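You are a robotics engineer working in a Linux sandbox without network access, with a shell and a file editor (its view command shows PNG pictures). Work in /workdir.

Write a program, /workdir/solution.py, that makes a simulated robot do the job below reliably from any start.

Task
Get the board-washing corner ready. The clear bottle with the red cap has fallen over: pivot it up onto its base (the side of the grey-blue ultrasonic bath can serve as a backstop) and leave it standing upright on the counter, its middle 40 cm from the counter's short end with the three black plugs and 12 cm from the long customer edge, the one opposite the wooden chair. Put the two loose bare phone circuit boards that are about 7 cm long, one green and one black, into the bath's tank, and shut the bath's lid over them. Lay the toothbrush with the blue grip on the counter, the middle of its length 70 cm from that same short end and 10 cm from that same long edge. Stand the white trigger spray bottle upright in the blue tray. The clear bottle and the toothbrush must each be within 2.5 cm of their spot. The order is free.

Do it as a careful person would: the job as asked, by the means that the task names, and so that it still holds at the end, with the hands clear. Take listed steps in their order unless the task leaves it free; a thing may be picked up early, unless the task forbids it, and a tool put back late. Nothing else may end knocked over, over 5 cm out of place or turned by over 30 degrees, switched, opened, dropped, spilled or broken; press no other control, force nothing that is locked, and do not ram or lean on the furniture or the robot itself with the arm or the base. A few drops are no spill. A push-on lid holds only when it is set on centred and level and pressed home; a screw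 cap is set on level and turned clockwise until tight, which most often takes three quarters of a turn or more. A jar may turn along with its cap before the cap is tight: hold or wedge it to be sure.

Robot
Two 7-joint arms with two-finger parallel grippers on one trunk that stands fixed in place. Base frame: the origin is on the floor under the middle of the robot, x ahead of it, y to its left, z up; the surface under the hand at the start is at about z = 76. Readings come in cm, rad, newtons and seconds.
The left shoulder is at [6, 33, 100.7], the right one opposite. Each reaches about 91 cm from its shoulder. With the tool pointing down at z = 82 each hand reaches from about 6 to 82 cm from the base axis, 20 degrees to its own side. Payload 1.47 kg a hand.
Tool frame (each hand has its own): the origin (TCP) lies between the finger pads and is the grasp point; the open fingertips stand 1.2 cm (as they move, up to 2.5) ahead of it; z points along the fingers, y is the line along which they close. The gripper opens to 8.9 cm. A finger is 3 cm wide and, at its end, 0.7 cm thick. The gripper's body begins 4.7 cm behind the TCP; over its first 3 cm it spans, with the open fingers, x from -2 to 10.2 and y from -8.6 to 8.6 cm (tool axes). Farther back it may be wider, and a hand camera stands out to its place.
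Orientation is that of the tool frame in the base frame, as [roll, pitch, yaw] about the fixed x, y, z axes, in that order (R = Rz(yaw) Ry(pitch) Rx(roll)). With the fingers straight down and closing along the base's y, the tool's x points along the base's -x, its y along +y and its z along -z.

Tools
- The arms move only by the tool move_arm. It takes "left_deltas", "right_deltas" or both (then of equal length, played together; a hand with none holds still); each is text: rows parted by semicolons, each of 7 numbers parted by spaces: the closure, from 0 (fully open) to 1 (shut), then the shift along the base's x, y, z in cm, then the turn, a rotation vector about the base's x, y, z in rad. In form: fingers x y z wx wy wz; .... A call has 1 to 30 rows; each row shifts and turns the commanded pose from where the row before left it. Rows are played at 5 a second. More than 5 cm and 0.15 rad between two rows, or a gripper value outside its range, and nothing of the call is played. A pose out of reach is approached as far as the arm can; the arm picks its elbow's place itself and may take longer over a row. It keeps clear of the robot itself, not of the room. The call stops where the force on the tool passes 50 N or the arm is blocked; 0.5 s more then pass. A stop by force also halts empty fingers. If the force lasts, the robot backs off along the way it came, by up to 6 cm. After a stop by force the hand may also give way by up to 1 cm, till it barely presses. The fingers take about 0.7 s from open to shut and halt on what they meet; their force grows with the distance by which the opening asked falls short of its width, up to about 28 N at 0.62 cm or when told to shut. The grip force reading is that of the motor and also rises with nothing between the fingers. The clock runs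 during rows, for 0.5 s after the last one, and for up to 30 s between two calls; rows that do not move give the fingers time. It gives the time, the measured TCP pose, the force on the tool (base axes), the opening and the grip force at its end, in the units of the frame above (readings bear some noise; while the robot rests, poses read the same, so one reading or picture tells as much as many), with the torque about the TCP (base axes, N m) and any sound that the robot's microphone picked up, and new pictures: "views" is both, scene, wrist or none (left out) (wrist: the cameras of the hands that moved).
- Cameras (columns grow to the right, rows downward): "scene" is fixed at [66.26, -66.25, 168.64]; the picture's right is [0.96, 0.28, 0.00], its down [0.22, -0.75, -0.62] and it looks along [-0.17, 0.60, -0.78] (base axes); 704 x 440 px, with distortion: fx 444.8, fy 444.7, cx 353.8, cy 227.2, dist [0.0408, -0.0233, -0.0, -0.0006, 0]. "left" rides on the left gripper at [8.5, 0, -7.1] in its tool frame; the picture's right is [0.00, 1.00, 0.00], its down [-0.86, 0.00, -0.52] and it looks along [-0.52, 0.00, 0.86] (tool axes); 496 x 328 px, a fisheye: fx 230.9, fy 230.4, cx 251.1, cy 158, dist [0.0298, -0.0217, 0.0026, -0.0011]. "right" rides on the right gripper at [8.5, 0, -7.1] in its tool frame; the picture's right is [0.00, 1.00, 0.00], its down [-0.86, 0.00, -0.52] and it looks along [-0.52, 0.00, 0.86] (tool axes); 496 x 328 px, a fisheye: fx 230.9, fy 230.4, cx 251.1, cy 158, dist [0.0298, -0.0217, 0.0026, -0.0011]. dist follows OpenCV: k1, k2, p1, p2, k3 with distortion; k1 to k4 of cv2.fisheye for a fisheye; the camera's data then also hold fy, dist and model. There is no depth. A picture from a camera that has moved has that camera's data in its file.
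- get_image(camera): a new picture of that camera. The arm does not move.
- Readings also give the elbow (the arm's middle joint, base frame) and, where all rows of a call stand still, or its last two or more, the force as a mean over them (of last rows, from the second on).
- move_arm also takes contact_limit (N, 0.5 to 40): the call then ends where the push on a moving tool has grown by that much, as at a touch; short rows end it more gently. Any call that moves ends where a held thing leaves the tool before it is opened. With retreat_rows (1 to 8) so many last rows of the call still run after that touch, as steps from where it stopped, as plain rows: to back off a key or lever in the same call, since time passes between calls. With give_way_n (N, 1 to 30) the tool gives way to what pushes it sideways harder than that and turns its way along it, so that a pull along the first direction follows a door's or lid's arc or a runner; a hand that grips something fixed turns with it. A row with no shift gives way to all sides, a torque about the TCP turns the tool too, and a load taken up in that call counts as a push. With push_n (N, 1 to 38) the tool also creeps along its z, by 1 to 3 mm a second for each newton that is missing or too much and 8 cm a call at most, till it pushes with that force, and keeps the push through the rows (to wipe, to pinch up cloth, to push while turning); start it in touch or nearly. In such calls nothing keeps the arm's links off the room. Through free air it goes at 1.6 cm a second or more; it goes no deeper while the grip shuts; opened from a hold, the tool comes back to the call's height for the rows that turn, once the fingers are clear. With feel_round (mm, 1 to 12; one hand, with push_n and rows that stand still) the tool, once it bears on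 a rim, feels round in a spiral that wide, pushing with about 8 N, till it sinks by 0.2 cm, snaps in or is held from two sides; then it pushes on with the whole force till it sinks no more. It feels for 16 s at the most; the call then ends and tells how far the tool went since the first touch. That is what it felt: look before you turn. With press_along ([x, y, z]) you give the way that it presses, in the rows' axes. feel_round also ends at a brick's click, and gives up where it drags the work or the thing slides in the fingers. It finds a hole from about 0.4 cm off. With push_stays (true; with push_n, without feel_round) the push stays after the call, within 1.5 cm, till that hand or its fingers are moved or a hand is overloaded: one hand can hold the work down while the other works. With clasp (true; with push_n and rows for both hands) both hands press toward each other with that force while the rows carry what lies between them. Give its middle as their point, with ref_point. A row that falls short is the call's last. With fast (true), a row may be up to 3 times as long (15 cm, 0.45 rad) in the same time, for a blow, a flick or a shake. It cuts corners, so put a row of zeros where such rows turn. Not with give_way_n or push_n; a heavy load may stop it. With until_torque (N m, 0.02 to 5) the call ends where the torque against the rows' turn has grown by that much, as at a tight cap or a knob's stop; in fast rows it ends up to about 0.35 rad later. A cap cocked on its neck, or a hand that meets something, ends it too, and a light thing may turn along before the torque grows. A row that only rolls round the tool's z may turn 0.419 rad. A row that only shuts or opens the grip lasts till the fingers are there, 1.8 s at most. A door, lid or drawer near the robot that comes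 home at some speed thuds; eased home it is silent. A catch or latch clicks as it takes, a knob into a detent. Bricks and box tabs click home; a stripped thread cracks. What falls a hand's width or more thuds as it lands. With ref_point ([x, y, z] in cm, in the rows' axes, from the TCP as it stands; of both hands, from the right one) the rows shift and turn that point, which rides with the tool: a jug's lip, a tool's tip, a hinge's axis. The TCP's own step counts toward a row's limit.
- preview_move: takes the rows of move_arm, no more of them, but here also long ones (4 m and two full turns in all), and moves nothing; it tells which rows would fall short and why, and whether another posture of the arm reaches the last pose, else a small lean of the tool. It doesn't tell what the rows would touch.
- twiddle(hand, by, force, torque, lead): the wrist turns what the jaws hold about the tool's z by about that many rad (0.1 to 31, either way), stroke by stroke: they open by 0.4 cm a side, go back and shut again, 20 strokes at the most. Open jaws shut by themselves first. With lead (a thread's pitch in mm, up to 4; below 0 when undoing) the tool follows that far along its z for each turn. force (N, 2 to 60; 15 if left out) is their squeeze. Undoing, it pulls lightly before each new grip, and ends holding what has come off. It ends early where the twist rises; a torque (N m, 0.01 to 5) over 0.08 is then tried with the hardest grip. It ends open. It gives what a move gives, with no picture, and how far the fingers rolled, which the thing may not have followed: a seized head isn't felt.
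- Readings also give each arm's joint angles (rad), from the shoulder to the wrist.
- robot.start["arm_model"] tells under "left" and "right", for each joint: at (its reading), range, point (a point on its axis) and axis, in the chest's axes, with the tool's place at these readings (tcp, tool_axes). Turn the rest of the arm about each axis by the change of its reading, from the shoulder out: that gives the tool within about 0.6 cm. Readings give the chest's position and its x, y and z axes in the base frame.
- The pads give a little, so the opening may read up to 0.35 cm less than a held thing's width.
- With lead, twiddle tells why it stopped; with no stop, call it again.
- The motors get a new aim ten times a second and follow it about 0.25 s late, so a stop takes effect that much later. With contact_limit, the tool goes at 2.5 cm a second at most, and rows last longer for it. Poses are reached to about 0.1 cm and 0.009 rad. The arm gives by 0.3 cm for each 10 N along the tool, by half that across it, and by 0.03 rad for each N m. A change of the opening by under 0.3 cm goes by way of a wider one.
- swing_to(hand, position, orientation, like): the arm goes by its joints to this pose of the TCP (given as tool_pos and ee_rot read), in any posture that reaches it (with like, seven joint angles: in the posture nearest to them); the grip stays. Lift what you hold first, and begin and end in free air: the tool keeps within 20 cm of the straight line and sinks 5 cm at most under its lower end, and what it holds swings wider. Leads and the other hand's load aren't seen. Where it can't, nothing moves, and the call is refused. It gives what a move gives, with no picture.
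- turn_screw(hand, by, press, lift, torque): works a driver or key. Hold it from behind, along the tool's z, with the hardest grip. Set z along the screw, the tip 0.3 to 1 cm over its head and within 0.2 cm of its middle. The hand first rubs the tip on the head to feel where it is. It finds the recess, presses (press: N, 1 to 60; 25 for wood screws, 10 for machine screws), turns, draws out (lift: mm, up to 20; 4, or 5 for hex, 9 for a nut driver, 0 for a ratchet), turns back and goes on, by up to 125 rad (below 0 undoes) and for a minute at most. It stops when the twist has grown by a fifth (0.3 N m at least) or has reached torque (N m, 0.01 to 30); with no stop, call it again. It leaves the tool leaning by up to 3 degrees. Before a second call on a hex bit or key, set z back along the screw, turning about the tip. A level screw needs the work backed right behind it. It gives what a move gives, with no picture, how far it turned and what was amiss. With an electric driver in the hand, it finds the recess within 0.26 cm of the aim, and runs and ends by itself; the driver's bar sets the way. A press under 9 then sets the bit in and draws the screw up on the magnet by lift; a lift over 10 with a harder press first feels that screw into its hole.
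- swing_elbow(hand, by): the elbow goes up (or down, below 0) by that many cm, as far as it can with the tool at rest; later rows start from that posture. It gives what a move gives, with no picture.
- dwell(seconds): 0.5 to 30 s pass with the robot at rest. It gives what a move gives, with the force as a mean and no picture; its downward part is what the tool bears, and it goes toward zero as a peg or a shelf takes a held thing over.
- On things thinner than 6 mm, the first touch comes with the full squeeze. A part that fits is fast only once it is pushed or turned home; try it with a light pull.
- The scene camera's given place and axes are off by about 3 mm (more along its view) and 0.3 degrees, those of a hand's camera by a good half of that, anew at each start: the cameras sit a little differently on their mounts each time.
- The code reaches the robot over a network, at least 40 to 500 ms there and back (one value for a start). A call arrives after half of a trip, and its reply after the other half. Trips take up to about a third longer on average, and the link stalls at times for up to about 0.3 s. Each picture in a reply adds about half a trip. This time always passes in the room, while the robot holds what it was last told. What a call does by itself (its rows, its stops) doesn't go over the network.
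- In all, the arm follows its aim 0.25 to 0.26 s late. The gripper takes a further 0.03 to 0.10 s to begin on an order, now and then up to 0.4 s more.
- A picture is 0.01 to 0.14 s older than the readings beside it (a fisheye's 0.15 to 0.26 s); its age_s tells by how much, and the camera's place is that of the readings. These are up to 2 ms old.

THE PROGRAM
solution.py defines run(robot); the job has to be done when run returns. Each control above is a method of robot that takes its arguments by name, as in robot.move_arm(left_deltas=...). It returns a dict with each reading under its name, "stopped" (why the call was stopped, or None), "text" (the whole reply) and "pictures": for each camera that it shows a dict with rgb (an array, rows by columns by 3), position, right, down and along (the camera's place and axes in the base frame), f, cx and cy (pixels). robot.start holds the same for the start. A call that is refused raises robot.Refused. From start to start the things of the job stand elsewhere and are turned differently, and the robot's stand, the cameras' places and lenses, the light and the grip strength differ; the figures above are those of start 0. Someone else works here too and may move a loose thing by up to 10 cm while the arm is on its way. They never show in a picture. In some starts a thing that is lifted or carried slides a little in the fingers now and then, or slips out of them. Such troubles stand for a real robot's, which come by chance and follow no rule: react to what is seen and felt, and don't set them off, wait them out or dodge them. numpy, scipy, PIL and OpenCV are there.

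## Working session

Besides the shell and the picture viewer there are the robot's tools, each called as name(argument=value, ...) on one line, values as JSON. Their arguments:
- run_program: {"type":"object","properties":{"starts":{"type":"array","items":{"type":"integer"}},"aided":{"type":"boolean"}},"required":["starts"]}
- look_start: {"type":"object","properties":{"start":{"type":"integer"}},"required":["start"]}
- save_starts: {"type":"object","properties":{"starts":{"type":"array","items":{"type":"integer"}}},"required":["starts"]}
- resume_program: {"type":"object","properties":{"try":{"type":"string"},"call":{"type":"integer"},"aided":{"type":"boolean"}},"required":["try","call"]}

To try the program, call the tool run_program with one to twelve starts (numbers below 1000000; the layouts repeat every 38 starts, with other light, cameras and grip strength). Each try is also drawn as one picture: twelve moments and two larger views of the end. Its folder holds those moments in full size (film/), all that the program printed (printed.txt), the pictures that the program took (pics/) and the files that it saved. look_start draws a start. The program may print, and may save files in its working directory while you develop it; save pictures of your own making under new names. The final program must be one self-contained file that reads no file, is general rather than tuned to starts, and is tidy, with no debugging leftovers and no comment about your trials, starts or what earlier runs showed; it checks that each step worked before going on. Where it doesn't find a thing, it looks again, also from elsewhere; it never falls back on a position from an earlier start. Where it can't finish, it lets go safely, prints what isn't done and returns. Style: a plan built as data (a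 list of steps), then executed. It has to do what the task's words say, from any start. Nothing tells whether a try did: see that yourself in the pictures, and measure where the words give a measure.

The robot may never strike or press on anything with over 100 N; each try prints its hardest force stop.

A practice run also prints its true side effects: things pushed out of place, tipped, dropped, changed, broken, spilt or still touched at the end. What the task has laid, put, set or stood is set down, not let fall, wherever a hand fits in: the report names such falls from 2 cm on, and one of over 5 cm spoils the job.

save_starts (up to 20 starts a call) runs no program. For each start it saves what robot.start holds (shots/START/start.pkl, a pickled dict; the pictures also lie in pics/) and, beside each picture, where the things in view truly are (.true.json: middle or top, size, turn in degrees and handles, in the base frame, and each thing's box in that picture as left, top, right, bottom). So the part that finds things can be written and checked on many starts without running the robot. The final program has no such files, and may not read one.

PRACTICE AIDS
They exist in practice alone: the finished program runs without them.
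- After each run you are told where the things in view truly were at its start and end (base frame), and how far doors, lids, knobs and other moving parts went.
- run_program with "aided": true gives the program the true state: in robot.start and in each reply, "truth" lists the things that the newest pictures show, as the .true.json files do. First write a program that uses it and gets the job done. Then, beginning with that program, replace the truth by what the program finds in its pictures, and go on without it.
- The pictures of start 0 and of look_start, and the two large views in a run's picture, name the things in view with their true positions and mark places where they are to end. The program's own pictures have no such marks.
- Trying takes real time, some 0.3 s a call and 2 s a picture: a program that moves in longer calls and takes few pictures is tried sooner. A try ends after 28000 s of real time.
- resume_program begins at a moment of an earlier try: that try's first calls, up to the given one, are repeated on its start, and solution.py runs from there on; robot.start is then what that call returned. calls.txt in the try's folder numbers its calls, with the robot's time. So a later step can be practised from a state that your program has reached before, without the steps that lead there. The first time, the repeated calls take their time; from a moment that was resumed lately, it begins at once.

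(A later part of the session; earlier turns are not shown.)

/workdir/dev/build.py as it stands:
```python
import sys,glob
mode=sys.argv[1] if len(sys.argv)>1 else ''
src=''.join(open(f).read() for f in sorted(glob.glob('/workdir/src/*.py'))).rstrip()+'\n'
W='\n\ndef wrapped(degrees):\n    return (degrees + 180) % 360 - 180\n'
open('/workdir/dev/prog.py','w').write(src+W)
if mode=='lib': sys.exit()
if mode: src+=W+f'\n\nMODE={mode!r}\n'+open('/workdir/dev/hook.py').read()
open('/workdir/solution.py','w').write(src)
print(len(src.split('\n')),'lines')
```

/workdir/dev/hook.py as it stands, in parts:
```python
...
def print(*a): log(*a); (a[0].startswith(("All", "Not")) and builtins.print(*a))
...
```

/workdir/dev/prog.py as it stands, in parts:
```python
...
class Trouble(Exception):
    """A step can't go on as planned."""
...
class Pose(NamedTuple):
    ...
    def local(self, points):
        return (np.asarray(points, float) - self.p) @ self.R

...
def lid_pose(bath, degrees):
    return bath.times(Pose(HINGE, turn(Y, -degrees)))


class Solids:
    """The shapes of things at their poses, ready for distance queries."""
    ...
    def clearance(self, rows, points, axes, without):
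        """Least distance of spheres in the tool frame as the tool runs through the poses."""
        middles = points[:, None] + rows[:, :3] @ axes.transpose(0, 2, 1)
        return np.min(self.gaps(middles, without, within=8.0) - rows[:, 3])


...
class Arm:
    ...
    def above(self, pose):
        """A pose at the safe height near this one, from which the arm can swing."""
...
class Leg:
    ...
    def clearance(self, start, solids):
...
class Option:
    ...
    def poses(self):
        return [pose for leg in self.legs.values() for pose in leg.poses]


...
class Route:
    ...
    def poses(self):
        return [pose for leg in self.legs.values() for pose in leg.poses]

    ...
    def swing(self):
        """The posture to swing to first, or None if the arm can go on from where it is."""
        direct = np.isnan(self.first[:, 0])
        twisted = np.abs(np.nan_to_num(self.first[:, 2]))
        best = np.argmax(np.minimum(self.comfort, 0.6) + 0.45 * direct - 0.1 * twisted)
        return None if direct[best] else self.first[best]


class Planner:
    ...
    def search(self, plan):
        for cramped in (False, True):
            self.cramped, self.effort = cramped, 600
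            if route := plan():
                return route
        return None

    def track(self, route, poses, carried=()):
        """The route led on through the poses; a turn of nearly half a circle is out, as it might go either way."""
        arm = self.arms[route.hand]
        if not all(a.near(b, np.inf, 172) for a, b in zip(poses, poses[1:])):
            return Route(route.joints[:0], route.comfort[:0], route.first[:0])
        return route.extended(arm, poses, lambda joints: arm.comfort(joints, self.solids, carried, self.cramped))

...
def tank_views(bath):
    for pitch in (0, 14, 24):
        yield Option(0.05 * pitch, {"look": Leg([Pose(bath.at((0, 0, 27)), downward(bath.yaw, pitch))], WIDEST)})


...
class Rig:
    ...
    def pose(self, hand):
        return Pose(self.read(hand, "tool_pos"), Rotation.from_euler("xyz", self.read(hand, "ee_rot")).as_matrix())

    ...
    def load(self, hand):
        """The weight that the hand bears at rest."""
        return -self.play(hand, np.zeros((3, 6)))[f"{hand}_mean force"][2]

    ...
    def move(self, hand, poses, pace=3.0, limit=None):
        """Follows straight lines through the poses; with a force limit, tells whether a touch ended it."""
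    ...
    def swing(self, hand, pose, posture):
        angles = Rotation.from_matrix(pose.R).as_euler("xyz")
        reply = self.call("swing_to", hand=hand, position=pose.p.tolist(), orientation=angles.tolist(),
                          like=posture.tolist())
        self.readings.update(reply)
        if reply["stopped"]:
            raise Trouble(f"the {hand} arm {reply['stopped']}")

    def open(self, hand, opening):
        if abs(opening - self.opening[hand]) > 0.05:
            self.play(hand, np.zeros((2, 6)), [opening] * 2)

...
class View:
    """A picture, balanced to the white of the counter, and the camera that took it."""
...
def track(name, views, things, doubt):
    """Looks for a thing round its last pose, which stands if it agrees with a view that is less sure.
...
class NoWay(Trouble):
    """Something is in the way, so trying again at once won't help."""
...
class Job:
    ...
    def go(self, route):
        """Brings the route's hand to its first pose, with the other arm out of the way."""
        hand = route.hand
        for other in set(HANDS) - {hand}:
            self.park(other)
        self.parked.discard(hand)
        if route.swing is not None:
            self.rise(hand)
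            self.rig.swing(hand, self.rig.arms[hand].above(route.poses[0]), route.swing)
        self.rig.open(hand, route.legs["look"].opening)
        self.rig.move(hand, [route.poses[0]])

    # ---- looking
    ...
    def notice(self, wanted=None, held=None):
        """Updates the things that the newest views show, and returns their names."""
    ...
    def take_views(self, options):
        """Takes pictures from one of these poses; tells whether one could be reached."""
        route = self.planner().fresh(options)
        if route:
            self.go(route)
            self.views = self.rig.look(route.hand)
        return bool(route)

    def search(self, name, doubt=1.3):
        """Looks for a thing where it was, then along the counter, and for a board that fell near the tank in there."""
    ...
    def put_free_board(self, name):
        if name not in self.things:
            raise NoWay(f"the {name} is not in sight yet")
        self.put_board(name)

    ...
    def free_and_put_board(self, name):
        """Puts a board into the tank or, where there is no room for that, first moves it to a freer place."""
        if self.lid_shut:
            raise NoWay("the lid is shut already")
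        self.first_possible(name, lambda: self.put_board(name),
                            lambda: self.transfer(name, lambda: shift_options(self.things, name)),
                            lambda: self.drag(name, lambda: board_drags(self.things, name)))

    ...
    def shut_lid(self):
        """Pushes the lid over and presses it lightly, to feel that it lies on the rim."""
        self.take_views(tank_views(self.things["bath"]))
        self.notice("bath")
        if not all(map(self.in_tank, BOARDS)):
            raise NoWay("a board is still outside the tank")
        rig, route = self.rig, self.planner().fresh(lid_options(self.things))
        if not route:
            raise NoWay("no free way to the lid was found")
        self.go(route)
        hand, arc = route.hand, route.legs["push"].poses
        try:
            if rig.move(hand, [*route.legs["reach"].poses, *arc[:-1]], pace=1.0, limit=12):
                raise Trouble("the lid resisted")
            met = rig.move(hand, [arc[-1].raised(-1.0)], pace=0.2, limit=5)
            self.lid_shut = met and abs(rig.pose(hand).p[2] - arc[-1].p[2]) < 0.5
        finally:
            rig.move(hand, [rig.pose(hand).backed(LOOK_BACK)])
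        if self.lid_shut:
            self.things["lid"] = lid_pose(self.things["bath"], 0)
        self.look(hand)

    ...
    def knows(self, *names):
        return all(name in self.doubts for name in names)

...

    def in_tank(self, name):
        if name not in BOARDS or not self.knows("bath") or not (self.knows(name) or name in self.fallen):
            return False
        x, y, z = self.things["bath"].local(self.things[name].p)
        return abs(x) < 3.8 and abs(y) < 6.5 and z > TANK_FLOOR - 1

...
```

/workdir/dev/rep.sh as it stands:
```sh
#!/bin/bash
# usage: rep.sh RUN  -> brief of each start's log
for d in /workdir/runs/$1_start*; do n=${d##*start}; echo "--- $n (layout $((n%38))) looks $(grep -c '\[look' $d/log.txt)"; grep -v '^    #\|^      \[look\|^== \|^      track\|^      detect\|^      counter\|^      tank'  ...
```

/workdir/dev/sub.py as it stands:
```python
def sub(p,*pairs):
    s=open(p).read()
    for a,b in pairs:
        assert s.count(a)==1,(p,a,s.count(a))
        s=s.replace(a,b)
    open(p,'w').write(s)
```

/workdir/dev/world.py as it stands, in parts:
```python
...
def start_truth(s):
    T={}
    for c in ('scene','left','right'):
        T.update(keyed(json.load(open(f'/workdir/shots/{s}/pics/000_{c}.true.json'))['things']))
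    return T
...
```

```bash
cd /workdir; export OMP_NUM_THREADS=1 OPENBLAS_NUM_THREADS=1
python3 - <<'E'
import sys; sys.path.insert(0,'dev')
from sub import sub
sub('src/70_job.py',
('''        """Brings the route's hand to its first pose, with the other arm out of the way."""
        hand = route.hand
''','''        """Brings the route's hand to its first pose, with the other arm out of the way; past things, it goes by feel."""
        rig, hand, look = self.rig, route.hand, route.legs["look"]
'''),
('''            self.rig.swing(hand, self.rig.arms[hand].above(route.poses[0]), route.swing)
        self.rig.open(hand, route.legs["look"].opening)
        self.rig.move(hand, [route.poses[0]])
''','''            rig.swing(hand, rig.arms[hand].above(route.poses[0]), route.swing)
        rig.open(hand, look.opening)
        origin = rig.pose(hand)
        if rig.move(hand, look.poses, limit=4 * (look.clearance(origin, Solids(self.things)) < 1.3)):
            rig.move(hand, [origin], pace=1.5)
            raise Trouble(f"the {hand} hand met something on its way")
'''),
('''        if name not in self.things:
            raise NoWay(f"the {name} is not in sight yet")
''','''        if name not in self.things or not self.tank_open():
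            raise NoWay(f"the {name} or the open tank is not in sight")
'''),
('''        if self.lid_shut:
            raise NoWay("the lid is shut already")
''','''        if not self.tank_open():
            raise NoWay("the open tank is not in sight")
'''),
('''        self.take_views(tank_views(self.things["bath"]))
        self.notice("bath")
        if not all''','''        if not self.take_views(tank_views(self.things["bath"])) or "bath" not in self.notice("bath"):
            self.search("bath", doubt=2.0)
        if not all'''),
('''    def in_tank(self, name):''','''    def tank_open(self):
        return self.knows("bath") and not self.lid_shut

    def in_tank(self, name):'''))
E
python3 dev/build.py lib
cat > /tmp/ball.py <<'E'
import sys,json,glob; sys.path.insert(0,'/workdir/dev')
from prog import *
import prog as P, world
from PIL import Image
np.set_printoptions(precision=2,suppress=True)
def view(f):
    d=json.load(open(f[:-4]+'.json')); d['rgb']=np.array(Image.open(f).convert('RGB')); return View(d,np.array([[0,0,-100,1.]]))
def one(d):
    n=int(d.split('start')[-1]); W=world.poses(P,world.start_truth(n%38)); bath=W['bath']
    T={'counter':W['counter'],'bath':bath,'lid':lid_pose(bath,100)}; c=[]
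    for f in sorted(glob.glob(d+'/pics/*_left.json')+glob.glob(d+'/pics/*_right.json')):
        p=bath.local(json.load(open(f))['position'])
        if 2<p[0]<11 and abs(p[1])<2 and 33<p[2]<39: c.append(f[:-5]+'.png')
    if not c: return d[-12:],None
    s,w=track('bath',[view(c[-1])],T,2.0)
    return d[-12:],c[-1][-12:],s and ('%.2f %.2f %.2f'%s[1:],s.pose.p-bath.p)
from multiprocessing import Pool
for r in Pool(2).imap(one,sorted(glob.glob('/workdir/runs/04[16]_start*'))): print(r)
E
python3 /tmp/ball.py; python3 dev/feas.py
```

```text
('041_start304', '162_left.png', ('0.09 1.00 0.53', array([0.2, 0.1, 0. ])))
('041_start305', None)
('041_start306', '123_left.png', ('0.13 1.00 0.53', array([ 0.2, -0.1,  0. ])))
('041_start307', '143_left.png', ('0.09 1.00 0.53', array([0. , 0.1, 0. ])))
('041_start308', '165_left.png', ('0.07 1.00 0.53', array([0. , 0.2, 0. ])))
('041_start309', '146_left.png', ('0.11 1.00 0.53', array([0.3, 0.3, 0. ])))
('041_start310', '202_left.png', ('0.08 1.00 0.53', array([0. , 0.3, 0. ])))
('041_start311', '172_left.png', ('0.13 1.00 0.53', array([0.2, 0. , 0. ])))
('041_start312', '130_left.png', ('0.13 1.00 0.52', array([0. , 0.3, 0. ])))
('041_start313', '165_left.png', ('0.14 1.00 0.53', array([0.2, 0.3, 0. ])))
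('041_start314', '190_left.png', ('0.12 1.00 0.54', array([ 0.5, -0.1,  0. ])))
('041_start315', '140_left.png', ('0.13 1.00 0.53', array([0.4, 0.1, 0. ])))
('046_start430', '184_left.png', ('0.14 1.00 0.53', array([0.2, 0.1, 0. ])))
('046_start431', '150_left.png', None)
('046_start432', '171_left.png', ('0.13 1.00 0.52', array([0.2, 0. , 0. ])))
('046_start433', '183_left.png', ('0.14 1.00 0.53', array([0.4, 0.4, 0. ])))
('046_start434', '134_left.png', ('0.15 1.00 0.53', array([0.1, 0. , 0. ])))
('046_start435', '152_left.png', ('0.08 1.00 0.53', array([0.4, 0.1, 0. ])))
('046_start436', '140_left.png', ('0.15 1.00 0.53', array([0. , 0.1, 0. ])))
('046_start437', '128_left.png', ('0.14 1.00 0.53', array([0.4, 0.1, 0. ])))
('046_start438', '152_left.png', ('0.11 1.00 0.53', array([0.3, 0.1, 0. ])))
('046_start439', '123_left.png', ('0.14 1.00 0.53', array([0.2, 0.4, 0. ])))
('046_start440', '182_left.png', ('0.13 1.00 0.53', array([0. , 0.2, 0. ])))
('046_start441', '145_left.png', ('0.11 1.00 0.53', array([ 0.1, -0.1,  0. ])))
3 [25. 57.] g:L00 c0.4(0) b:--(0) pv:R23 c0.8(0) as:L00 c0.7(0) b:L00 c0.3(1)! sp:L00 c0.5(0) lid:L29 c0.1(0) br:R00 c0.1(0) spr:R00 c0.7(0) n4
8 [30. 52.] g:L00 c0.3(1)! b:L00 c0.4(0) pv:R23 c0.7(0) sp:L00 c0.7(0) lid:L29 c0.2(0) br:R00 c0.4(0) spr:R00 c0.8(0) n4
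11 [30. 62.] g:--(0) b:L00 c0.3(1)! pv:L13 c0.2(3)! as:L00 c0.3(0) g:--(0) sh:L14 c0.1(0) g:L00 c0.6(0) sp:L00 c0.5(0) lid:L29 c0.2(0) br:R00 c0.4(0) spr:R00 c0.9(0) n4
14 [35. 52.] g:--(0) b:L00 c0.7(0) pv:L13 c0.2(0) as:L00 c0.8(0) g:--(0) sh:--(0) g:--(0) sh:--(0) BOARDFAIL sp:L00 c0.9(0) lid:L21 c0.4(0) br:R00 c0.5(0)
29 [40. 52.] g:--(0) b:--(0) pv:L23 c0.2(0) as:L00 c1.0(0) g:L00 c0.1(5)! b:--(0) sh:L29 c0.5(0) b:L00 c0.5(1) sp:L00 c1.0(0) lid:L29 c0.2(0) br:R15 c0.4(0)
32 [68.52970773  4.90737726] g:R00 c0.1(0) b:R00 c0.1(0) pv:R23 c0.5(0) sp:R00 c0.8(0) lid:R29 c0.9(0) br:R15 c0.0(2) spr:R00 c0.7(1) n4!LONG[-15.  -0.]
35 [40. 47.] g:--(0) b:L00 c0.2(0) pv:L13 c0.2(0) as:L00 c1.0(0) g:--(0) sh:L29 c0.8(0) g:L00 c0.5(0) sp:L00 c1.0(0) lid:L29 c0.3(0) br:R08 c0.4(2) spr:R00 c1.0(1) n1!DIRECT
```

```bash
cd /workdir; python3 dev/build.py dev-boards
```

```text
2064 lines
```

run_program(starts=[431,432,393,394], aided=true)

```text
start 431: the program ran to its end; ended at 296 s after 116 calls; force stops 0; side effects: none; picture: runs/048_start431/film.png
truly, at the start (base frame, cm): bath fluid bottle middle [52.8, 19.9, 79.2], turned 90.0 degrees; customer side top [47.5, -28.0, 76.0], turned 90.0 degrees; corroded green phone board middle [41.3, 31.4, 76.1], turned -75.0 degrees; ultrasonic tank top [68.5, 20.0, 81.3], turned 90.0 degrees; corroded black phone board middle [55.8, 27.3, 76.1], turned 22.0 degrees; bath lid middle [62.2, 20.0, 91.7], turned to 100.0 degrees (shut 0.0, open 100.0); board brush middle [72.5, -15.0, 76.8], turned 82.0 degrees; alcohol spray middle [55.5, -60.1, 89.5], turned -88.0 degrees; blue parts tray top [56.3, -15.7, 76.3], turned 87.0 degrees; lid middle [43.6, 19.9, 79.1], turned 90.0 degrees
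truly, at the end (base frame, cm): bath fluid bottle middle [46.2, 12.3, 85.9], turned -156.0 degrees; customer side top [47.5, -28.0, 76.0], turned 90.0 degrees; corroded green phone board middle [68.9, 20.2, 81.5], turned -89.0 degrees; ultrasonic tank top [68.5, 20.0, 81.3], turned 90.0 degrees; corroded black phone board middle [69.2, 19.9, 81.8], turned -88.0 degrees; bath lid middle [62.2, 20.0, 91.7], turned to 100.0 degrees (shut 0.0, open 100.0); board brush middle [72.5, -15.0, 76.8], turned 82.0 degrees; alcohol spray middle [55.5, -60.1, 89.5], turned -88.0 degrees; blue parts tray top [56.3, -15.7, 76.3], turned 87.0 degrees; bath start key middle [71.1, 9.3, 83.1], slid to -0.0 (shut 0.0, open 0.2); ultrasonic bath middle [68.5, 17.3, 80.9], turned 90.0 degrees; lid middle [46.2, 12.3, 95.0], turned -156.0 degrees; battery charger cord middle [77.7, 29.9, 77.2]; ultrasonic bath plug middle [67.0, 45.9, 87.5], turned 0.0 degrees; warmer key middle [91.3, 15.2, 81.6], slid to -0.0 (shut 0.0, open 0.2); screen warmer middle [88.8, 24.5, 79.3], turned 90.0 degrees
truly, parts that move: bath lid turns from 0 (shut) to 100 (open) degrees: 100 at the start, 100 to 100 on the way, 100 at the end; alcohol spray trigger turns from 0 (shut) to 20 (open) degrees: -0 at the start, -0 to -0 on the way, -0 at the end; bath start key slides from 0 (shut) to 2 (open) mm: -0 at the start, -0 to -0 on the way, -0 at the end; warmer key slides from 0 (shut) to 2 (open) mm: -0 at the start, -0 to -0 on the way, -0 at the end
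All steps are done.

start 432: the program ran to its end; ended at 445 s after 154 calls; force stops 0; side effects: none; picture: runs/048_start432/film.png
truly, at the start (base frame, cm): bath fluid bottle middle [52.2, 19.9, 79.3], turned 89.0 degrees; customer side top [47.5, -28.0, 76.0], turned 90.0 degrees; corroded green phone board middle [58.5, 21.3, 76.2], turned -104.0 degrees; ultrasonic tank top [68.5, 20.0, 81.3], turned 90.0 degrees; corroded black phone board middle [54.6, 41.5, 76.1], turned -178.0 degrees; bath lid middle [62.2, 20.0, 91.7], turned to 100.0 degrees (shut 0.0, open 100.0); board brush middle [72.5, -15.0, 76.8], turned 82.0 degrees; alcohol spray middle [43.6, -46.2, 89.5], turned 80.0 degrees; blue parts tray top [55.3, -12.4, 76.3], turned 74.0 degrees; lid middle [43.1, 20.0, 78.8], turned 89.0 degrees; alcohol spray trigger middle [42.9, -49.8, 98.5], turned to -0.0 degrees (shut 0.0, open 20.0); ultrasonic bath middle [68.5, 17.3, 80.9], turned 90.0 degrees; blue parts tray middle [55.3, -12.4, 76.8], turned 74.0 degrees; bath start key middle [71.1, 9.3, 83.1], slid to -0.0 (shut 0.0, open 0.2); ultrasonic bath plug middle [67.0, 45.9, 87.5], turned 0.0 degrees; ultrasonic bath cord middle [67.4, 38.7, 78.0]
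truly, at the end (base frame, cm): bath fluid bottle middle [41.2, 8.0, 85.9], turned 4.0 degrees; customer side top [47.5, -28.0, 76.0], turned 90.0 degrees; corroded green phone board middle [69.0, 19.8, 81.8], turned -89.0 degrees; ultrasonic tank top [68.5, 20.0, 81.3], turned 90.0 degrees; corroded black phone board middle [69.2, 20.3, 81.5], turned 91.0 degrees; bath lid middle [62.2, 20.0, 91.7], turned to 100.0 degrees (shut 0.0, open 100.0); board brush middle [72.5, -15.0, 76.8], turned 82.0 degrees; alcohol spray middle [43.6, -46.2, 89.5], turned 80.0 degrees; blue parts tray top [55.3, -12.4, 76.3], turned 74.0 degrees; bath start key middle [71.1, 9.3, 83.1], slid to -0.0 (shut 0.0, open 0.2); ultrasonic bath middle [68.5, 17.3, 80.9], turned 90.0 degrees; battery charger cord middle [77.7, 29.9, 77.2]; alcohol spray trigger middle [42.9, -49.8, 98.5], turned to -0.0 degrees (shut 0.0, open 20.0); ultrasonic bath plug middle [67.0, 45.9, 87.5], turned 0.0 degrees; screen warmer middle [88.8, 24.5, 79.3], turned 90.0 degrees; warmer key middle [91.3, 15.2, 81.6], slid to -0.0 (shut 0.0, open 0.2)
truly, parts that move: bath lid turns from 0 (shut) to 100 (open) degrees: 100 at the start, 100 to 100 on the way, 100 at the end; alcohol spray trigger turns from 0 (shut) to 20 (open) degrees: -0 at the start, -0 to -0 on the way, -0 at the end; bath start key slides from 0 (shut) to 2 (open) mm: -0 at the start, -0 to -0 on the way, -0 at the end; warmer key slides from 0 (shut) to 2 (open) mm: -0 at the start, -0 to -0 on the way, -0 at the end
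All steps are done.

start 393: the program ran to its end; ended at 327 s after 135 calls; force stops 0; side effects: none; picture: runs/048_start393/film.png
truly, at the start (base frame, cm): bath fluid bottle middle [52.8, 19.9, 79.2], turned 90.0 degrees; customer side top [47.5, -28.0, 76.0], turned 90.0 degrees; corroded green phone board middle [41.3, 31.4, 76.1], turned -75.0 degrees; ultrasonic tank top [68.5, 20.0, 81.3], turned 90.0 degrees; corroded black phone board middle [55.8, 27.3, 76.1], turned 22.0 degrees; bath lid middle [62.2, 20.0, 91.7], turned to 100.0 degrees (shut 0.0, open 100.0); board brush middle [72.5, -15.0, 76.8], turned 82.0 degrees; alcohol spray middle [55.5, -60.1, 89.5], turned -88.0 degrees; blue parts tray top [56.3, -15.7, 76.3], turned 87.0 degrees; lid middle [43.6, 19.9, 79.1], turned 90.0 degrees; ultrasonic bath middle [68.5, 17.3, 80.9], turned 90.0 degrees; bath start key middle [71.1, 9.3, 83.1], slid to -0.0 (shut 0.0, open 0.2); ultrasonic bath plug middle [67.0, 45.9, 87.5], turned 0.0 degrees; ultrasonic bath cord middle [67.4, 38.7, 78.0]
truly, at the end (base frame, cm): bath fluid bottle middle [53.6, 8.0, 85.9], turned -156.0 degrees; customer side top [47.5, -28.0, 76.0], turned 90.0 degrees; corroded green phone board middle [68.7, 20.0, 81.5], turned -88.0 degrees; ultrasonic tank top [68.4, 20.0, 81.3], turned 91.0 degrees; corroded black phone board middle [69.3, 20.2, 81.8], turned -87.0 degrees; bath lid middle [62.0, 19.9, 91.7], turned to 100.0 degrees (shut 0.0, open 100.0); board brush middle [72.5, -15.0, 76.8], turned 82.0 degrees; alcohol spray middle [55.5, -60.1, 89.5], turned -88.0 degrees; blue parts tray top [56.3, -15.7, 76.3], turned 87.0 degrees; bath start key middle [71.1, 9.4, 83.1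], slid to -0.0 (shut 0.0, open 0.2); lid middle [53.6, 8.0, 95.0], turned -156.0 degrees; ultrasonic bath middle [68.4, 17.3, 80.9], turned 91.0 degrees; battery charger cord middle [77.7, 29.9, 77.2]; ultrasonic bath plug middle [67.0, 45.9, 87.5], turned 0.0 degrees; screen warmer middle [88.8, 24.5, 79.3], turned 90.0 degrees; warmer key middle [91.3, 15.2, 81.6], slid to -0.0 (shut 0.0, open 0.2)
truly, parts that move: bath lid turns from 0 (shut) to 100 (open) degrees: 100 at the start, 100 to 100 on the way, 100 at the end; bath start key slides from 0 (shut) to 2 (open) mm: -0 at the start, -0 to -0 on the way, -0 at the end; alcohol spray trigger turns from 0 (shut) to 20 (open) degrees: -0 at the start, -0 to -0 on the way, -0 at the end; warmer key slides from 0 (shut) to 2 (open) mm: -0 at the start, -0 to -0 on the way, -0 at the end
All steps are done.

start 394: the program ran to its end; ended at 599 s after 206 calls; force stops 0; side effects: none; picture: runs/048_start394/film.png
truly, at the start (base frame, cm): bath fluid bottle middle [52.2, 19.9, 79.3], turned 89.0 degrees; customer side top [47.5, -28.0, 76.0], turned 90.0 degrees; corroded green phone board middle [58.5, 21.3, 76.2], turned -104.0 degrees; ultrasonic tank top [68.5, 20.0, 81.3], turned 90.0 degrees; corroded black phone board middle [54.6, 41.5, 76.1], turned -178.0 degrees; bath lid middle [62.2, 20.0, 91.7], turned to 100.0 degrees (shut 0.0, open 100.0); board brush middle [72.5, -15.0, 76.8], turned 82.0 degrees; alcohol spray middle [43.6, -46.2, 89.5], turned 79.0 degrees; blue parts tray top [55.3, -12.4, 76.3], turned 74.0 degrees; blue parts tray middle [55.3, -12.4, 76.8], turned 74.0 degrees; lid middle [43.1, 20.0, 78.8], turned 89.0 degrees; alcohol spray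 trigger middle [42.9, -49.8, 98.5], turned to -0.0 degrees (shut 0.0, open 20.0); black phone battery middle [66.0, -12.5, 76.3], turned 86.0 degrees
truly, at the end (base frame, cm): bath fluid bottle middle [41.3, 7.6, 85.9], turned 5.0 degrees; customer side top [47.5, -28.0, 76.0], turned 90.0 degrees; corroded green phone board middle [68.6, 22.0, 81.8], turned -95.0 degrees; ultrasonic tank top [68.5, 20.0, 81.3], turned 90.0 degrees; corroded black phone board middle [68.6, 21.3, 81.5], turned -79.0 degrees; bath lid middle [62.2, 20.0, 91.7], turned to 100.0 degrees (shut 0.0, open 100.0); board brush middle [72.5, -15.0, 76.8], turned 82.0 degrees; alcohol spray middle [43.6, -46.2, 89.5], turned 79.0 degrees; blue parts tray top [55.3, -12.4, 76.3], turned 74.0 degrees; bath start key middle [71.1, 9.3, 83.1], slid to -0.0 (shut 0.0, open 0.2); ultrasonic bath middle [68.5, 17.2, 80.9], turned 90.0 degrees; alcohol spray trigger middle [42.9, -49.8, 98.5], turned to -0.0 degrees (shut 0.0, open 20.0); battery charger cord middle [77.7, 29.9, 77.2]; ultrasonic bath plug middle [67.0, 45.9, 87.5], turned 0.0 degrees; battery charger plug middle [77.5, 45.9, 87.5], turned 0.0 degrees; lid middle [41.3, 7.6, 95.0], turned 5.0 degrees
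truly, parts that move: bath lid turns from 0 (shut) to 100 (open) degrees: 100 at the start, 100 to 100 on the way, 100 at the end; alcohol spray trigger turns from 0 (shut) to 20 (open) degrees: -0 at the start, -0 to -0 on the way, -0 at the end; bath start key slides from 0 (shut) to 2 (open) mm: -0 at the start, -0 to -0 on the way, -0 at the end; warmer key slides from 0 (shut) to 2 (open) mm: -0 at the start, -0 to -0 on the way, -0 at the end
All steps are done.
```

```bash
cd /workdir; dev/rep.sh 048; grep -n "TOUCH" runs/048_start393/log.txt | cut -c1-170 | head -20
```

```text
--- 393 (layout 13) looks 21
put the green board into the tank if it lies free: the fingers did not get hold of the green board
put the green board into the tank if it lies free: no free way to handle the green board was found
put the black board into the tank if it lies free: no free way to handle the black board was found
All steps are done.
      3       track green board kept [40.83 21.84 76.  ] 102 err [0.03 0.14 0.  ] 999 BAD 0.0s
      1       track green board m0.00 sh0.64 d0.65 [40.83 21.84 76.  ] 102 err [0.03 0.14 0.  ] 999 BAD 0.7s
--- 394 (layout 14) looks 42
put the green board into the tank if it lies free: the green board or the open tank is not in sight
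put the black board into the tank if it lies free: the left arm : the held thing left the tool
put the black board into the tank if it lies free: the left arm : the held thing left the tool
put the black board into the tank if it lies free: the black board has fallen into the tank
put the green board into the tank: the left arm : the held thing left the tool
put the green board into the tank: the left arm : the held thing left the tool
put the green board into the tank: the left arm : the held thing left the tool
put the green board into the tank: the green board has fallen into the tank
All steps are done.
--- 431 (layout 13) looks 19
put the black board into the tank if it lies free: no free way to handle the black board was found
All steps are done.
--- 432 (layout 14) looks 22
put the green board into the tank if it lies free: the green board or the open tank is not in sight
put the black board into the tank if it lies free: the left arm : the held thing left the tool
put the green board into the tank: the left arm : the held thing left the tool
All steps are done.
63:    #18 mo l t82 [42.13, 31.59, 77.35] F [-0.7, -0.7, 1.0] q [-0.5  0.1  0.6  2.6 -0.1  0.4  0.4] w 8.62 lim 3 TOUCH 
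155:    #70 mo l t186 [53.74, 8.06, 95.32] F [0.0, 0.1, -2.4] q [-1.6 -0.9  1.6  1.7  0.9  1.4 -0.1] w 3.37 lim 3.5 TOUCH 
180:    #82 mo l t210 [41.66, 21.92, 77.38] F [-0.3, 0.7, 1.0] q [ 0.3  0.1  0.   2.6 -0.   0.5  0.5] w 8.54 lim 3 TOUCH 
195:    #93 mo l t232 [69.68, 20.01, 83.23] F [0.7, 0.8, 1.1] q [ 0.2  0.8  0.1  1.3 -0.1  1.   0.3] w 7.18 lim 3.5 TOUCH 
230:    #110 mo l t278 [50.2, 29.05, 77.38] F [-0.7, -0.5, 0.8] q [ 0.1  0.3 -0.   2.3  0.   0.5  2.5] w 8.53 lim 3 TOUCH 
241:    #116 mo l t287 [46.11, 31.68, 77.85] F [0.5, -1.0, 0.8] q [ 0.1  0.1 -0.1  2.5  0.   0.5  2.7] w 7.21 lim 3.5 TOUCH 
263:    #125 mo l t302 [44.74, 32.08, 77.41] F [-0.3, -1.0, 0.4] q [ 0.1  0.1 -0.1  2.6  0.   0.5  2.7] w 8.51 lim 3 TOUCH 
274:    #132 mo l t321 [69.95, 20.23, 83.53] F [0.0, 0.5, -0.6] q [ 0.1  0.8  0.1  1.3 -0.1  1.1  0.3] w 7.19 lim 3.5 TOUCH 
```

```bash
cd /workdir; sed -n '60,135p' runs/048_start393/log.txt | grep -v "kept" | cut -c1-150 | grep -n "#\|bath\|==" | head -70; grep "track bath m" runs/048_start393/log.txt | cut -c1-120
```

```text
1:    #15 preview every row is in reach
2:    #16 mo l t76 [42.09, 31.68, 86.3] F [-0.4, 0.2, 0.9] q [-0.5 -0.2  0.6  2.6  0.2  0.8  0.2] w 8.62 lim   
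3:    #17 mo l t80 [41.99, 31.63, 78.45] F [0.6, 0.5, -0.5] q [-0.5  0.   0.6  2.6 -0.   0.5  0.3] w 8.62 lim 3  
4:    #18 mo l t82 [42.13, 31.59, 77.35] F [-0.7, -0.7, 1.0] q [-0.5  0.1  0.6  2.6 -0.1  0.4  0.4] w 8.62 lim 3 TOUCH 
5:    #19 mo l t84 [42.17, 31.67, 78.07] F [-1.72, -0.15, 10.47] q [-0.5  0.   0.6  2.6 -0.   0.5  0.3] w 6.14 lim   
6:    #20 mo l t86 [42.13, 31.68, 78.11] F [0.01, 0.25, 0.0] q [-0.5  0.   0.6  2.6 -0.   0.5  0.3] w 8.57 lim   
7:    #21 mo l t88 [42.06, 31.59, 85.94] F [0.6, 0.9, 0.4] q [-0.5 -0.2  0.5  2.6  0.2  0.8  0.2] w 8.57 lim   
9:== put the green board into the tank if it lies free (real 157 s)
10:    #22 mo l t90 [42.04, 31.57, 86.33] F [-1.0, 0.0, 0.6] q [-0.5 -0.2  0.5  2.6  0.2  0.8  0.2] w 8.6 lim   
11:    #23 mo l t91 [42.04, 31.58, 86.33] F [0.31, -0.3, -0.1] q [-0.5 -0.2  0.5  2.6  0.2  0.8  0.2] w 8.55 lim   
17:== put the black board into the tank if it lies free (real 167 s)
19:== pivot the bottle up onto its base (real 167 s)
20:    #24 mo l t100 [41.85, 31.53, 114.12] F [-0.3, -0.2, 0.1] q [-0.5 -0.4  0.4  1.9  0.2  1.6  0.1] w 8.59 lim   
21:    #25 sw l t101 [41.68, 20.05, 113.95] F [0.3, 0.2, 0.4] q [-0.9 -0.9  0.8  2.   0.6  1.6 -0.3] w 8.59 lim   
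22:    #26 mo l t102 [41.67, 20.04, 113.96] F [-0.33, -0.35, 0.01] q [-0.9 -0.9  0.8  2.   0.6  1.6 -0.3] w 6.41 lim   
23:    #27 mo l t105 [41.64, 20.09, 88.73] F [-0.1, 0.5, 0.4] q [-0.9 -0.9  1.2  2.6  1.   1.  -0.4] w 6.41 lim   
24:    #28 mo l t106 [41.64, 20.09, 88.71] F [0.05, -0.14, -0.04] q [-0.9 -0.9  1.2  2.6  1.   1.  -0.4] w 6.41 lim   
28:    #29 preview every row is in reach
29:    #30 mo l t110 [41.75, 19.83, 88.34] F [-0.1, 0.2, 0.1] q [-0.9 -0.9  1.2  2.6  1.   0.9 -0.3] w 6.41 lim   
30:    #31 mo l t114 [43.64, 19.87, 79.68] F [-0.7, 0.0, -0.8] q [-1.2 -0.8  1.6  2.6  1.3  0.7 -0.5] w 6.36 lim 3  
31:    #32 mo l t116 [43.63, 19.88, 79.71] F [-0.18, -0.05, 0.34] q [-1.2 -0.8  1.6  2.6  1.3  0.7 -0.5] w 3.42 lim   
32:    #33 mo l t118 [41.87, 20.62, 82.28] F [-0.5, -0.1, 1.1] q [-1.1 -0.8  1.5  2.5  1.   0.9 -0.4] w 3.42 lim   
33:    #34 mo l t119 [41.86, 20.61, 82.26] F [-0.12, 0.22, 0.08] q [-1.1 -0.8  1.5  2.5  1.   0.9 -0.4] w 3.42 lim   
34:    #35 mo l t121 [41.37, 20.42, 84.96] F [-0.7, 0.3, 1.0] q [-1.2 -0.8  1.4  2.4  0.9  1.1 -0.3] w 3.42 lim   
35:    #36 mo l t122 [41.37, 20.42, 84.96] F [-0.28, -0.24, 0.73] q [-1.2 -0.8  1.4  2.4  0.9  1.1 -0.3] w 3.42 lim   
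36:    #37 mo l t124 [41.65, 19.92, 87.36] F [0.4, 0.4, 2.3] q [-1.4 -0.7  1.5  2.3  0.8  1.4 -0.2] w 3.42 lim   
37:    #38 mo l t125 [41.64, 19.92, 87.35] F [0.4, 0.19, 1.4] q [-1.4 -0.7  1.5  2.3  0.8  1.4 -0.2] w 3.42 lim   
38:    #39 mo l t126 [42.41, 19.29, 89.54] F [-0.4, 0.6, -0.3] q [-1.6 -0.7  1.6  2.1  0.7  1.6 -0. ] w 3.42 lim   
39:    #40 mo l t128 [42.42, 19.29, 89.55] F [-0.92, -0.31, 0.54] q [-1.6 -0.7  1.6  2.1  0.7  1.6 -0. ] w 3.42 lim   
40:    #41 mo l t129 [43.99, 18.81, 91.48] F [0.9, 0.3, -1.7] q [-1.8 -0.7  1.7  1.9  0.8  1.8  0.1] w 3.42 lim   
41:    #42 mo l t130 [43.99, 18.82, 91.48] F [0.11, -0.15, -1.14] q [-1.8 -0.7  1.7  1.9  0.8  1.8  0.1] w 3.42 lim   
42:    #43 mo l t132 [45.65, 18.93, 92.97] F [-0.1, 0.3, -2.3] q [-2.  -0.7  1.8  1.8  0.8  1.9  0.2] w 3.42 lim   
43:    #44 mo l t133 [45.65, 18.94, 92.97] F [0.2, 0.03, -2.38] q [-2.  -0.7  1.8  1.8  0.8  1.9  0.2] w 3.42 lim   
44:    #45 mo l t135 [47.8, 20.0, 94.08] F [0.0, 0.0, 0.9] q [-2.2 -0.7  1.9  1.7  1.   2.1  0.3] w 3.42 lim   
45:    #46 mo l t136 [47.78, 19.99, 94.08] F [0.63, -0.35, 1.15] q [-2.2 -0.7  1.9  1.7  1.   2.1  0.3] w 3.42 lim   
46:    #47 mo l t138 [49.7, 21.82, 94.89] F [2.0, -0.7, 3.1] q [-2.4 -0.8  2.   1.7  1.1  2.1  0.4] w 3.42 lim   
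47:    #48 mo l t139 [49.69, 21.81, 94.89] F [1.09, -0.64, 3.96] q [-2.4 -0.8  2.   1.7  1.1  2.1  0.4] w 3.42 lim   
48:    #49 mo l t140 [51.33, 24.3, 95.35] F [1.3, -1.1, 6.2] q [-2.5 -0.7  2.   1.8  1.3  2.2  0.5] w 3.42 lim   
49:    #50 mo l t142 [51.32, 24.29, 95.35] F [1.65, -0.21, 6.65] q [-2.5 -0.7  2.   1.8  1.3  2.2  0.5] w 3.42 lim   
50:    #51 mo l t143 [51.12, 27.4, 95.41] F [1.0, 0.7, 11.6] q [-2.5 -0.7  1.9  2.   1.5  2.1  0.6] w 3.42 lim   
51:    #52 mo l t144 [51.1, 27.38, 95.4] F [1.65, 1.01, 11.19] q [-2.5 -0.7  1.9  2.   1.5  2.1  0.6] w 3.42 lim   
52:    #53 mo l t146 [50.28, 28.63, 95.31] F [1.9, 0.0, 11.6] q [-2.5 -0.6  1.9  2.2  1.5  2.1  0.6] w 3.42 lim   
53:    #54 mo l t147 [50.26, 28.62, 95.31] F [2.07, 0.14, 11.23] q [-2.5 -0.6  1.9  2.2  1.5  2.1  0.6] w 3.42 lim   
54:    #55 mo l t149 [50.26, 28.62, 95.32] F [0.07, -0.14, 0.19] q [-2.5 -0.6  1.9  2.2  1.5  2.1  0.6] w 6.41 lim   
55:    #56 mo l t151 [50.02, 28.53, 101.58] F [-0.4, -0.6, 0.1] q [-2.4 -0.5  1.7  2.2  1.5  2.1  0.7] w 6.41 lim   
56:    #57 mo l t152 [50.03, 28.53, 101.56] F [0.06, -0.33, -0.06] q [-2.4 -0.5  1.7  2.2  1.5  2.1  0.7] w 6.41 lim   
58:== stand the bottle clear of the boards (real 290 s)
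59:    #58 mo l t157 [50.57, 27.45, 104.72] F [-0.2, 0.3, 0.0] q [-1.5 -0.7  1.2  1.9  0.7  1.5 -0.4] w 6.41 lim   
60:    #59 mo l t158 [50.58, 27.45, 104.74] F [-0.3, 0.22, 0.37] q [-1.5 -0.7  1.2  1.9  0.7  1.5 -0.4] w 6.41 lim   
      track bath m0.04 sh0.70 d1.16 [69.33 20.08 76.  ] 1 err [0.83 0.08 0.  ] 1 stale 0.7s
      track bath m0.05 sh1.00 d1.02 [68.23 19.58 76.  ] 1 err [-0.27 -0.42  0.  ] 1 stale 0.7s
      track bath m0.10 sh0.70 d0.52 [68.83 19.98 76.  ] 2 err [ 0.43 -0.02  0.  ] 1 stale 0.8s
      track bath m0.13 sh1.00 d0.52 [68.73 20.08 76.  ] 3 err [0.33 0.08 0.  ] 2 stale 0.7s
      track bath m0.09 sh0.67 d0.54 [68.83 19.98 76.  ] 2 err [ 0.43 -0.02  0.  ] 1 stale 0.8s
      track bath m0.13 sh1.00 d0.52 [68.73 20.08 76.  ] 3 err [0.33 0.08 0.  ] 2 stale 1.1s
```

```bash
cd /workdir; sed -n '135,290p' runs/048_start393/log.txt | grep "#\|==" | sed 's/q \[[^]]*\]//' | cut -c1-110 | awk 'NR>8' | head -90
```

```text
    #68 mo l t183 [53.6, 8.04, 96.51] F [-0.18, -0.27, -2.42]  w 3.37 lim   
    #69 mo l t184 [53.66, 7.96, 96.32] F [-0.4, 0.2, -2.4]  w 3.37 lim 3.5  
    #70 mo l t186 [53.74, 8.06, 95.32] F [0.0, 0.1, -2.4]  w 3.37 lim 3.5 TOUCH 
    #71 mo l t188 [53.68, 7.98, 95.34] F [-0.04, -0.19, -0.1]  w 6.38 lim   
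    #72 mo l t190 [53.68, 8.08, 101.62] F [-0.9, 0.3, 1.1]  w 6.38 lim   
    #73 mo l t190 [53.67, 8.07, 101.6] F [0.17, 0.04, 0.06]  w 6.38 lim   
== put the green board into the tank (real 360 s)
    #74 mo l t194 [52.1, 8.92, 114.0] F [0.5, 0.4, 0.5]  w 6.38 lim   
    #75 sw l t196 [41.42, 22.03, 113.92] F [0.1, 0.4, 0.1]  w 6.38 lim   
    #76 mo l t198 [41.42, 22.01, 114.04] F [-0.13, 0.12, 0.13]  w 8.54 lim   
    #77 mo l t201 [41.34, 21.95, 86.32] F [0.2, 0.4, -0.2]  w 8.54 lim   
    #78 mo l t202 [41.34, 21.97, 86.32] F [-0.33, -0.19, 0.05]  w 8.54 lim   
    #79 preview every row is in reach
    #80 mo l t204 [41.62, 21.91, 86.33] F [0.3, 0.1, -0.9]  w 8.54 lim   
    #81 mo l t208 [41.52, 21.9, 78.29] F [-0.3, 0.1, -0.1]  w 8.54 lim 3  
    #82 mo l t210 [41.66, 21.92, 77.38] F [-0.3, 0.7, 1.0]  w 8.54 lim 3 TOUCH 
    #83 mo l t212 [41.67, 21.86, 77.84] F [-0.06, 1.42, 5.55]  w 7.18 lim   
    #84 mo l t215 [41.5, 21.85, 89.63] F [-0.1, 0.0, 0.5]  w 7.18 lim   
    #85 mo l t218 [51.41, 35.74, 89.72] F [1.2, 0.3, -0.2]  w 7.18 lim   
    #86 mo l t220 [60.45, 35.84, 89.86] F [-0.2, 0.3, 0.6]  w 7.18 lim   
    #87 mo l t221 [65.82, 30.59, 89.69] F [-0.3, -0.3, -0.4]  w 7.18 lim   
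    #88 mo l t224 [69.45, 19.57, 89.82] F [0.3, -0.7, -0.5]  w 7.18 lim   
    #89 mo l t224 [69.45, 19.58, 89.79] F [-0.18, -0.33, -0.41]  w 7.18 lim   
    #90 mo l t227 [69.45, 19.58, 89.8] F [-0.2, 0.18, -0.09]  w 7.18 lim   
    #91 mo l t228 [69.62, 19.96, 89.79] F [-0.8, -0.5, 0.7]  w 7.18 lim   
    #92 mo l t231 [69.66, 20.02, 83.28] F [-0.2, 1.1, -0.2]  w 7.18 lim 3.5  
    #93 mo l t232 [69.68, 20.01, 83.23] F [0.7, 0.8, 1.1]  w 7.18 lim 3.5 TOUCH 
    #94 mo l t234 [69.68, 20.03, 83.24] F [0.15, 0.12, 0.25]  w 8.53 lim   
    #95 mo l t237 [69.69, 20.04, 101.47] F [0.5, -0.5, 0.8]  w 8.53 lim   
    #96 mo l t238 [69.69, 20.04, 101.47] F [0.16, -0.06, 0.05]  w 8.53 lim   
== put the black board into the tank (real 439 s)
    #97 mo l t242 [56.89, 22.63, 114.05] F [-0.2, -0.5, -0.6]  w 8.53 lim   
    #98 sw l t246 [52.41, 26.1, 113.97] F [-0.5, -0.3, -0.1]  w 8.53 lim   
    #99 mo l t247 [52.4, 26.1, 113.97] F [0.29, -0.08, 0.12]  w 6.0 lim   
    #100 mo l t249 [52.26, 26.05, 87.07] F [0.1, -0.1, -0.5]  w 6.0 lim   
    #101 mo l t250 [52.25, 26.03, 87.06] F [-0.12, -0.08, -0.21]  w 6.0 lim   
    #102 mo l t258 [52.35, 25.87, 114.0] F [-0.1, -0.1, 0.1]  w 6.0 lim   
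    #103 sw l t264 [50.13, 28.82, 114.02] F [-0.1, 0.0, 0.6]  w 6.0 lim   
    #104 mo l t266 [50.14, 28.82, 114.02] F [0.11, 0.18, -0.29]  w 8.53 lim   
    #105 mo l t268 [50.13, 28.84, 86.24] F [0.1, -0.2, 0.6]  w 8.53 lim   
    #106 mo l t269 [50.13, 28.84, 86.27] F [-0.16, -0.47, -0.24]  w 8.53 lim   
    #107 preview every row is in reach
    #108 mo l t271 [50.23, 29.04, 86.35] F [0.3, 0.5, -1.5]  w 8.53 lim   
    #109 mo l t275 [50.1, 29.02, 78.39] F [-0.4, -0.1, 0.3]  w 8.53 lim 3  
    #110 mo l t278 [50.2, 29.05, 77.38] F [-0.7, -0.5, 0.8]  w 8.53 lim 3 TOUCH 
    #111 mo l t280 [50.22, 29.02, 77.85] F [-0.26, 0.27, 3.07]  w 7.21 lim   
    #112 mo l t281 [50.11, 29.11, 78.39] F [0.6, -0.2, 0.1]  w 7.21 lim   
    #113 mo l t284 [46.15, 31.61, 78.66] F [-0.5, -0.3, 0.3]  w 7.21 lim 3.0  
    #114 mo l t284 [46.16, 31.6, 78.64] F [-0.15, -0.04, 0.0]  w 7.21 lim   
    #115 mo l t286 [46.08, 31.69, 78.01] F [-0.3, 0.3, 0.0]  w 7.21 lim 3.5  
    #116 mo l t287 [46.11, 31.68, 77.85] F [0.5, -1.0, 0.8]  w 7.21 lim 3.5 TOUCH 
    #117 mo l t288 [46.11, 31.68, 77.85] F [0.14, -0.1, 0.02]  w 8.51 lim   
    #118 mo l t290 [46.16, 31.73, 83.44] F [1.0, 0.0, 0.8]  w 8.51 lim   
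    #119 mo l t291 [46.15, 31.73, 83.42] F [0.34, -0.07, -0.16]  w 8.51 lim   
== put the black board into the tank (real 504 s)
    #120 mo l t294 [44.74, 32.02, 86.3] F [0.3, 0.7, 0.7]  w 8.51 lim   
    #121 mo l t294 [44.74, 32.03, 86.31] F [0.06, 0.16, 0.06]  w 8.51 lim   
    #122 preview every row is in reach
    #123 mo l t296 [44.84, 32.12, 86.41] F [0.5, 0.6, -0.5]  w 8.51 lim   
    #124 mo l t300 [44.76, 32.19, 78.33] F [0.3, 0.4, -0.5]  w 8.51 lim 3  
    #125 mo l t302 [44.74, 32.08, 77.41] F [-0.3, -1.0, 0.4]  w 8.51 lim 3 TOUCH 
    #126 mo l t304 [44.77, 32.12, 77.86] F [0.09, -0.45, 2.87]  w 7.19 lim   
    #127 mo l t308 [44.69, 32.08, 89.49] F [0.3, -0.2, -0.7]  w 7.19 lim   
    #128 mo l t312 [60.49, 36.09, 89.89] F [1.1, -0.6, 0.3]  w 7.19 lim   
    #129 mo l t313 [65.94, 30.92, 89.78] F [-0.3, -1.3, -1.0]  w 7.19 lim   
    #130 mo l t315 [69.94, 20.05, 89.69] F [0.1, -0.4, -0.6]  w 7.19 lim   
    #131 mo l t316 [69.94, 20.07, 89.7] F [0.04, -0.35, 0.16]  w 7.19 lim   
    #132 mo l t321 [69.95, 20.23, 83.53] F [0.0, 0.5, -0.6]  w 7.19 lim 3.5 TOUCH 
    #133 mo l t322 [69.95, 20.23, 83.53] F [-0.05, -0.33, 0.03]  w 8.53 lim   
    #134 mo l t325 [69.97, 20.08, 101.45] F [0.5, 0.6, -0.2]  w 8.53 lim   
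    #135 mo l t326 [69.96, 20.09, 101.41] F [0.22, 0.02, -0.18]  w 8.53 lim   
== inspect the work (real 552 s)
== draw the arms back (real 552 s)
```

```bash
cd /workdir; python3 dev/build.py; cp solution.py dev/solution_049.py; cp -r src dev/src_049; awk 'length>125' solution.py; grep -n "wrapped\|MODE\|open(" solution.py | grep -v "rig.open\|def open\|tank_open"
```

```text
1908 lines
```

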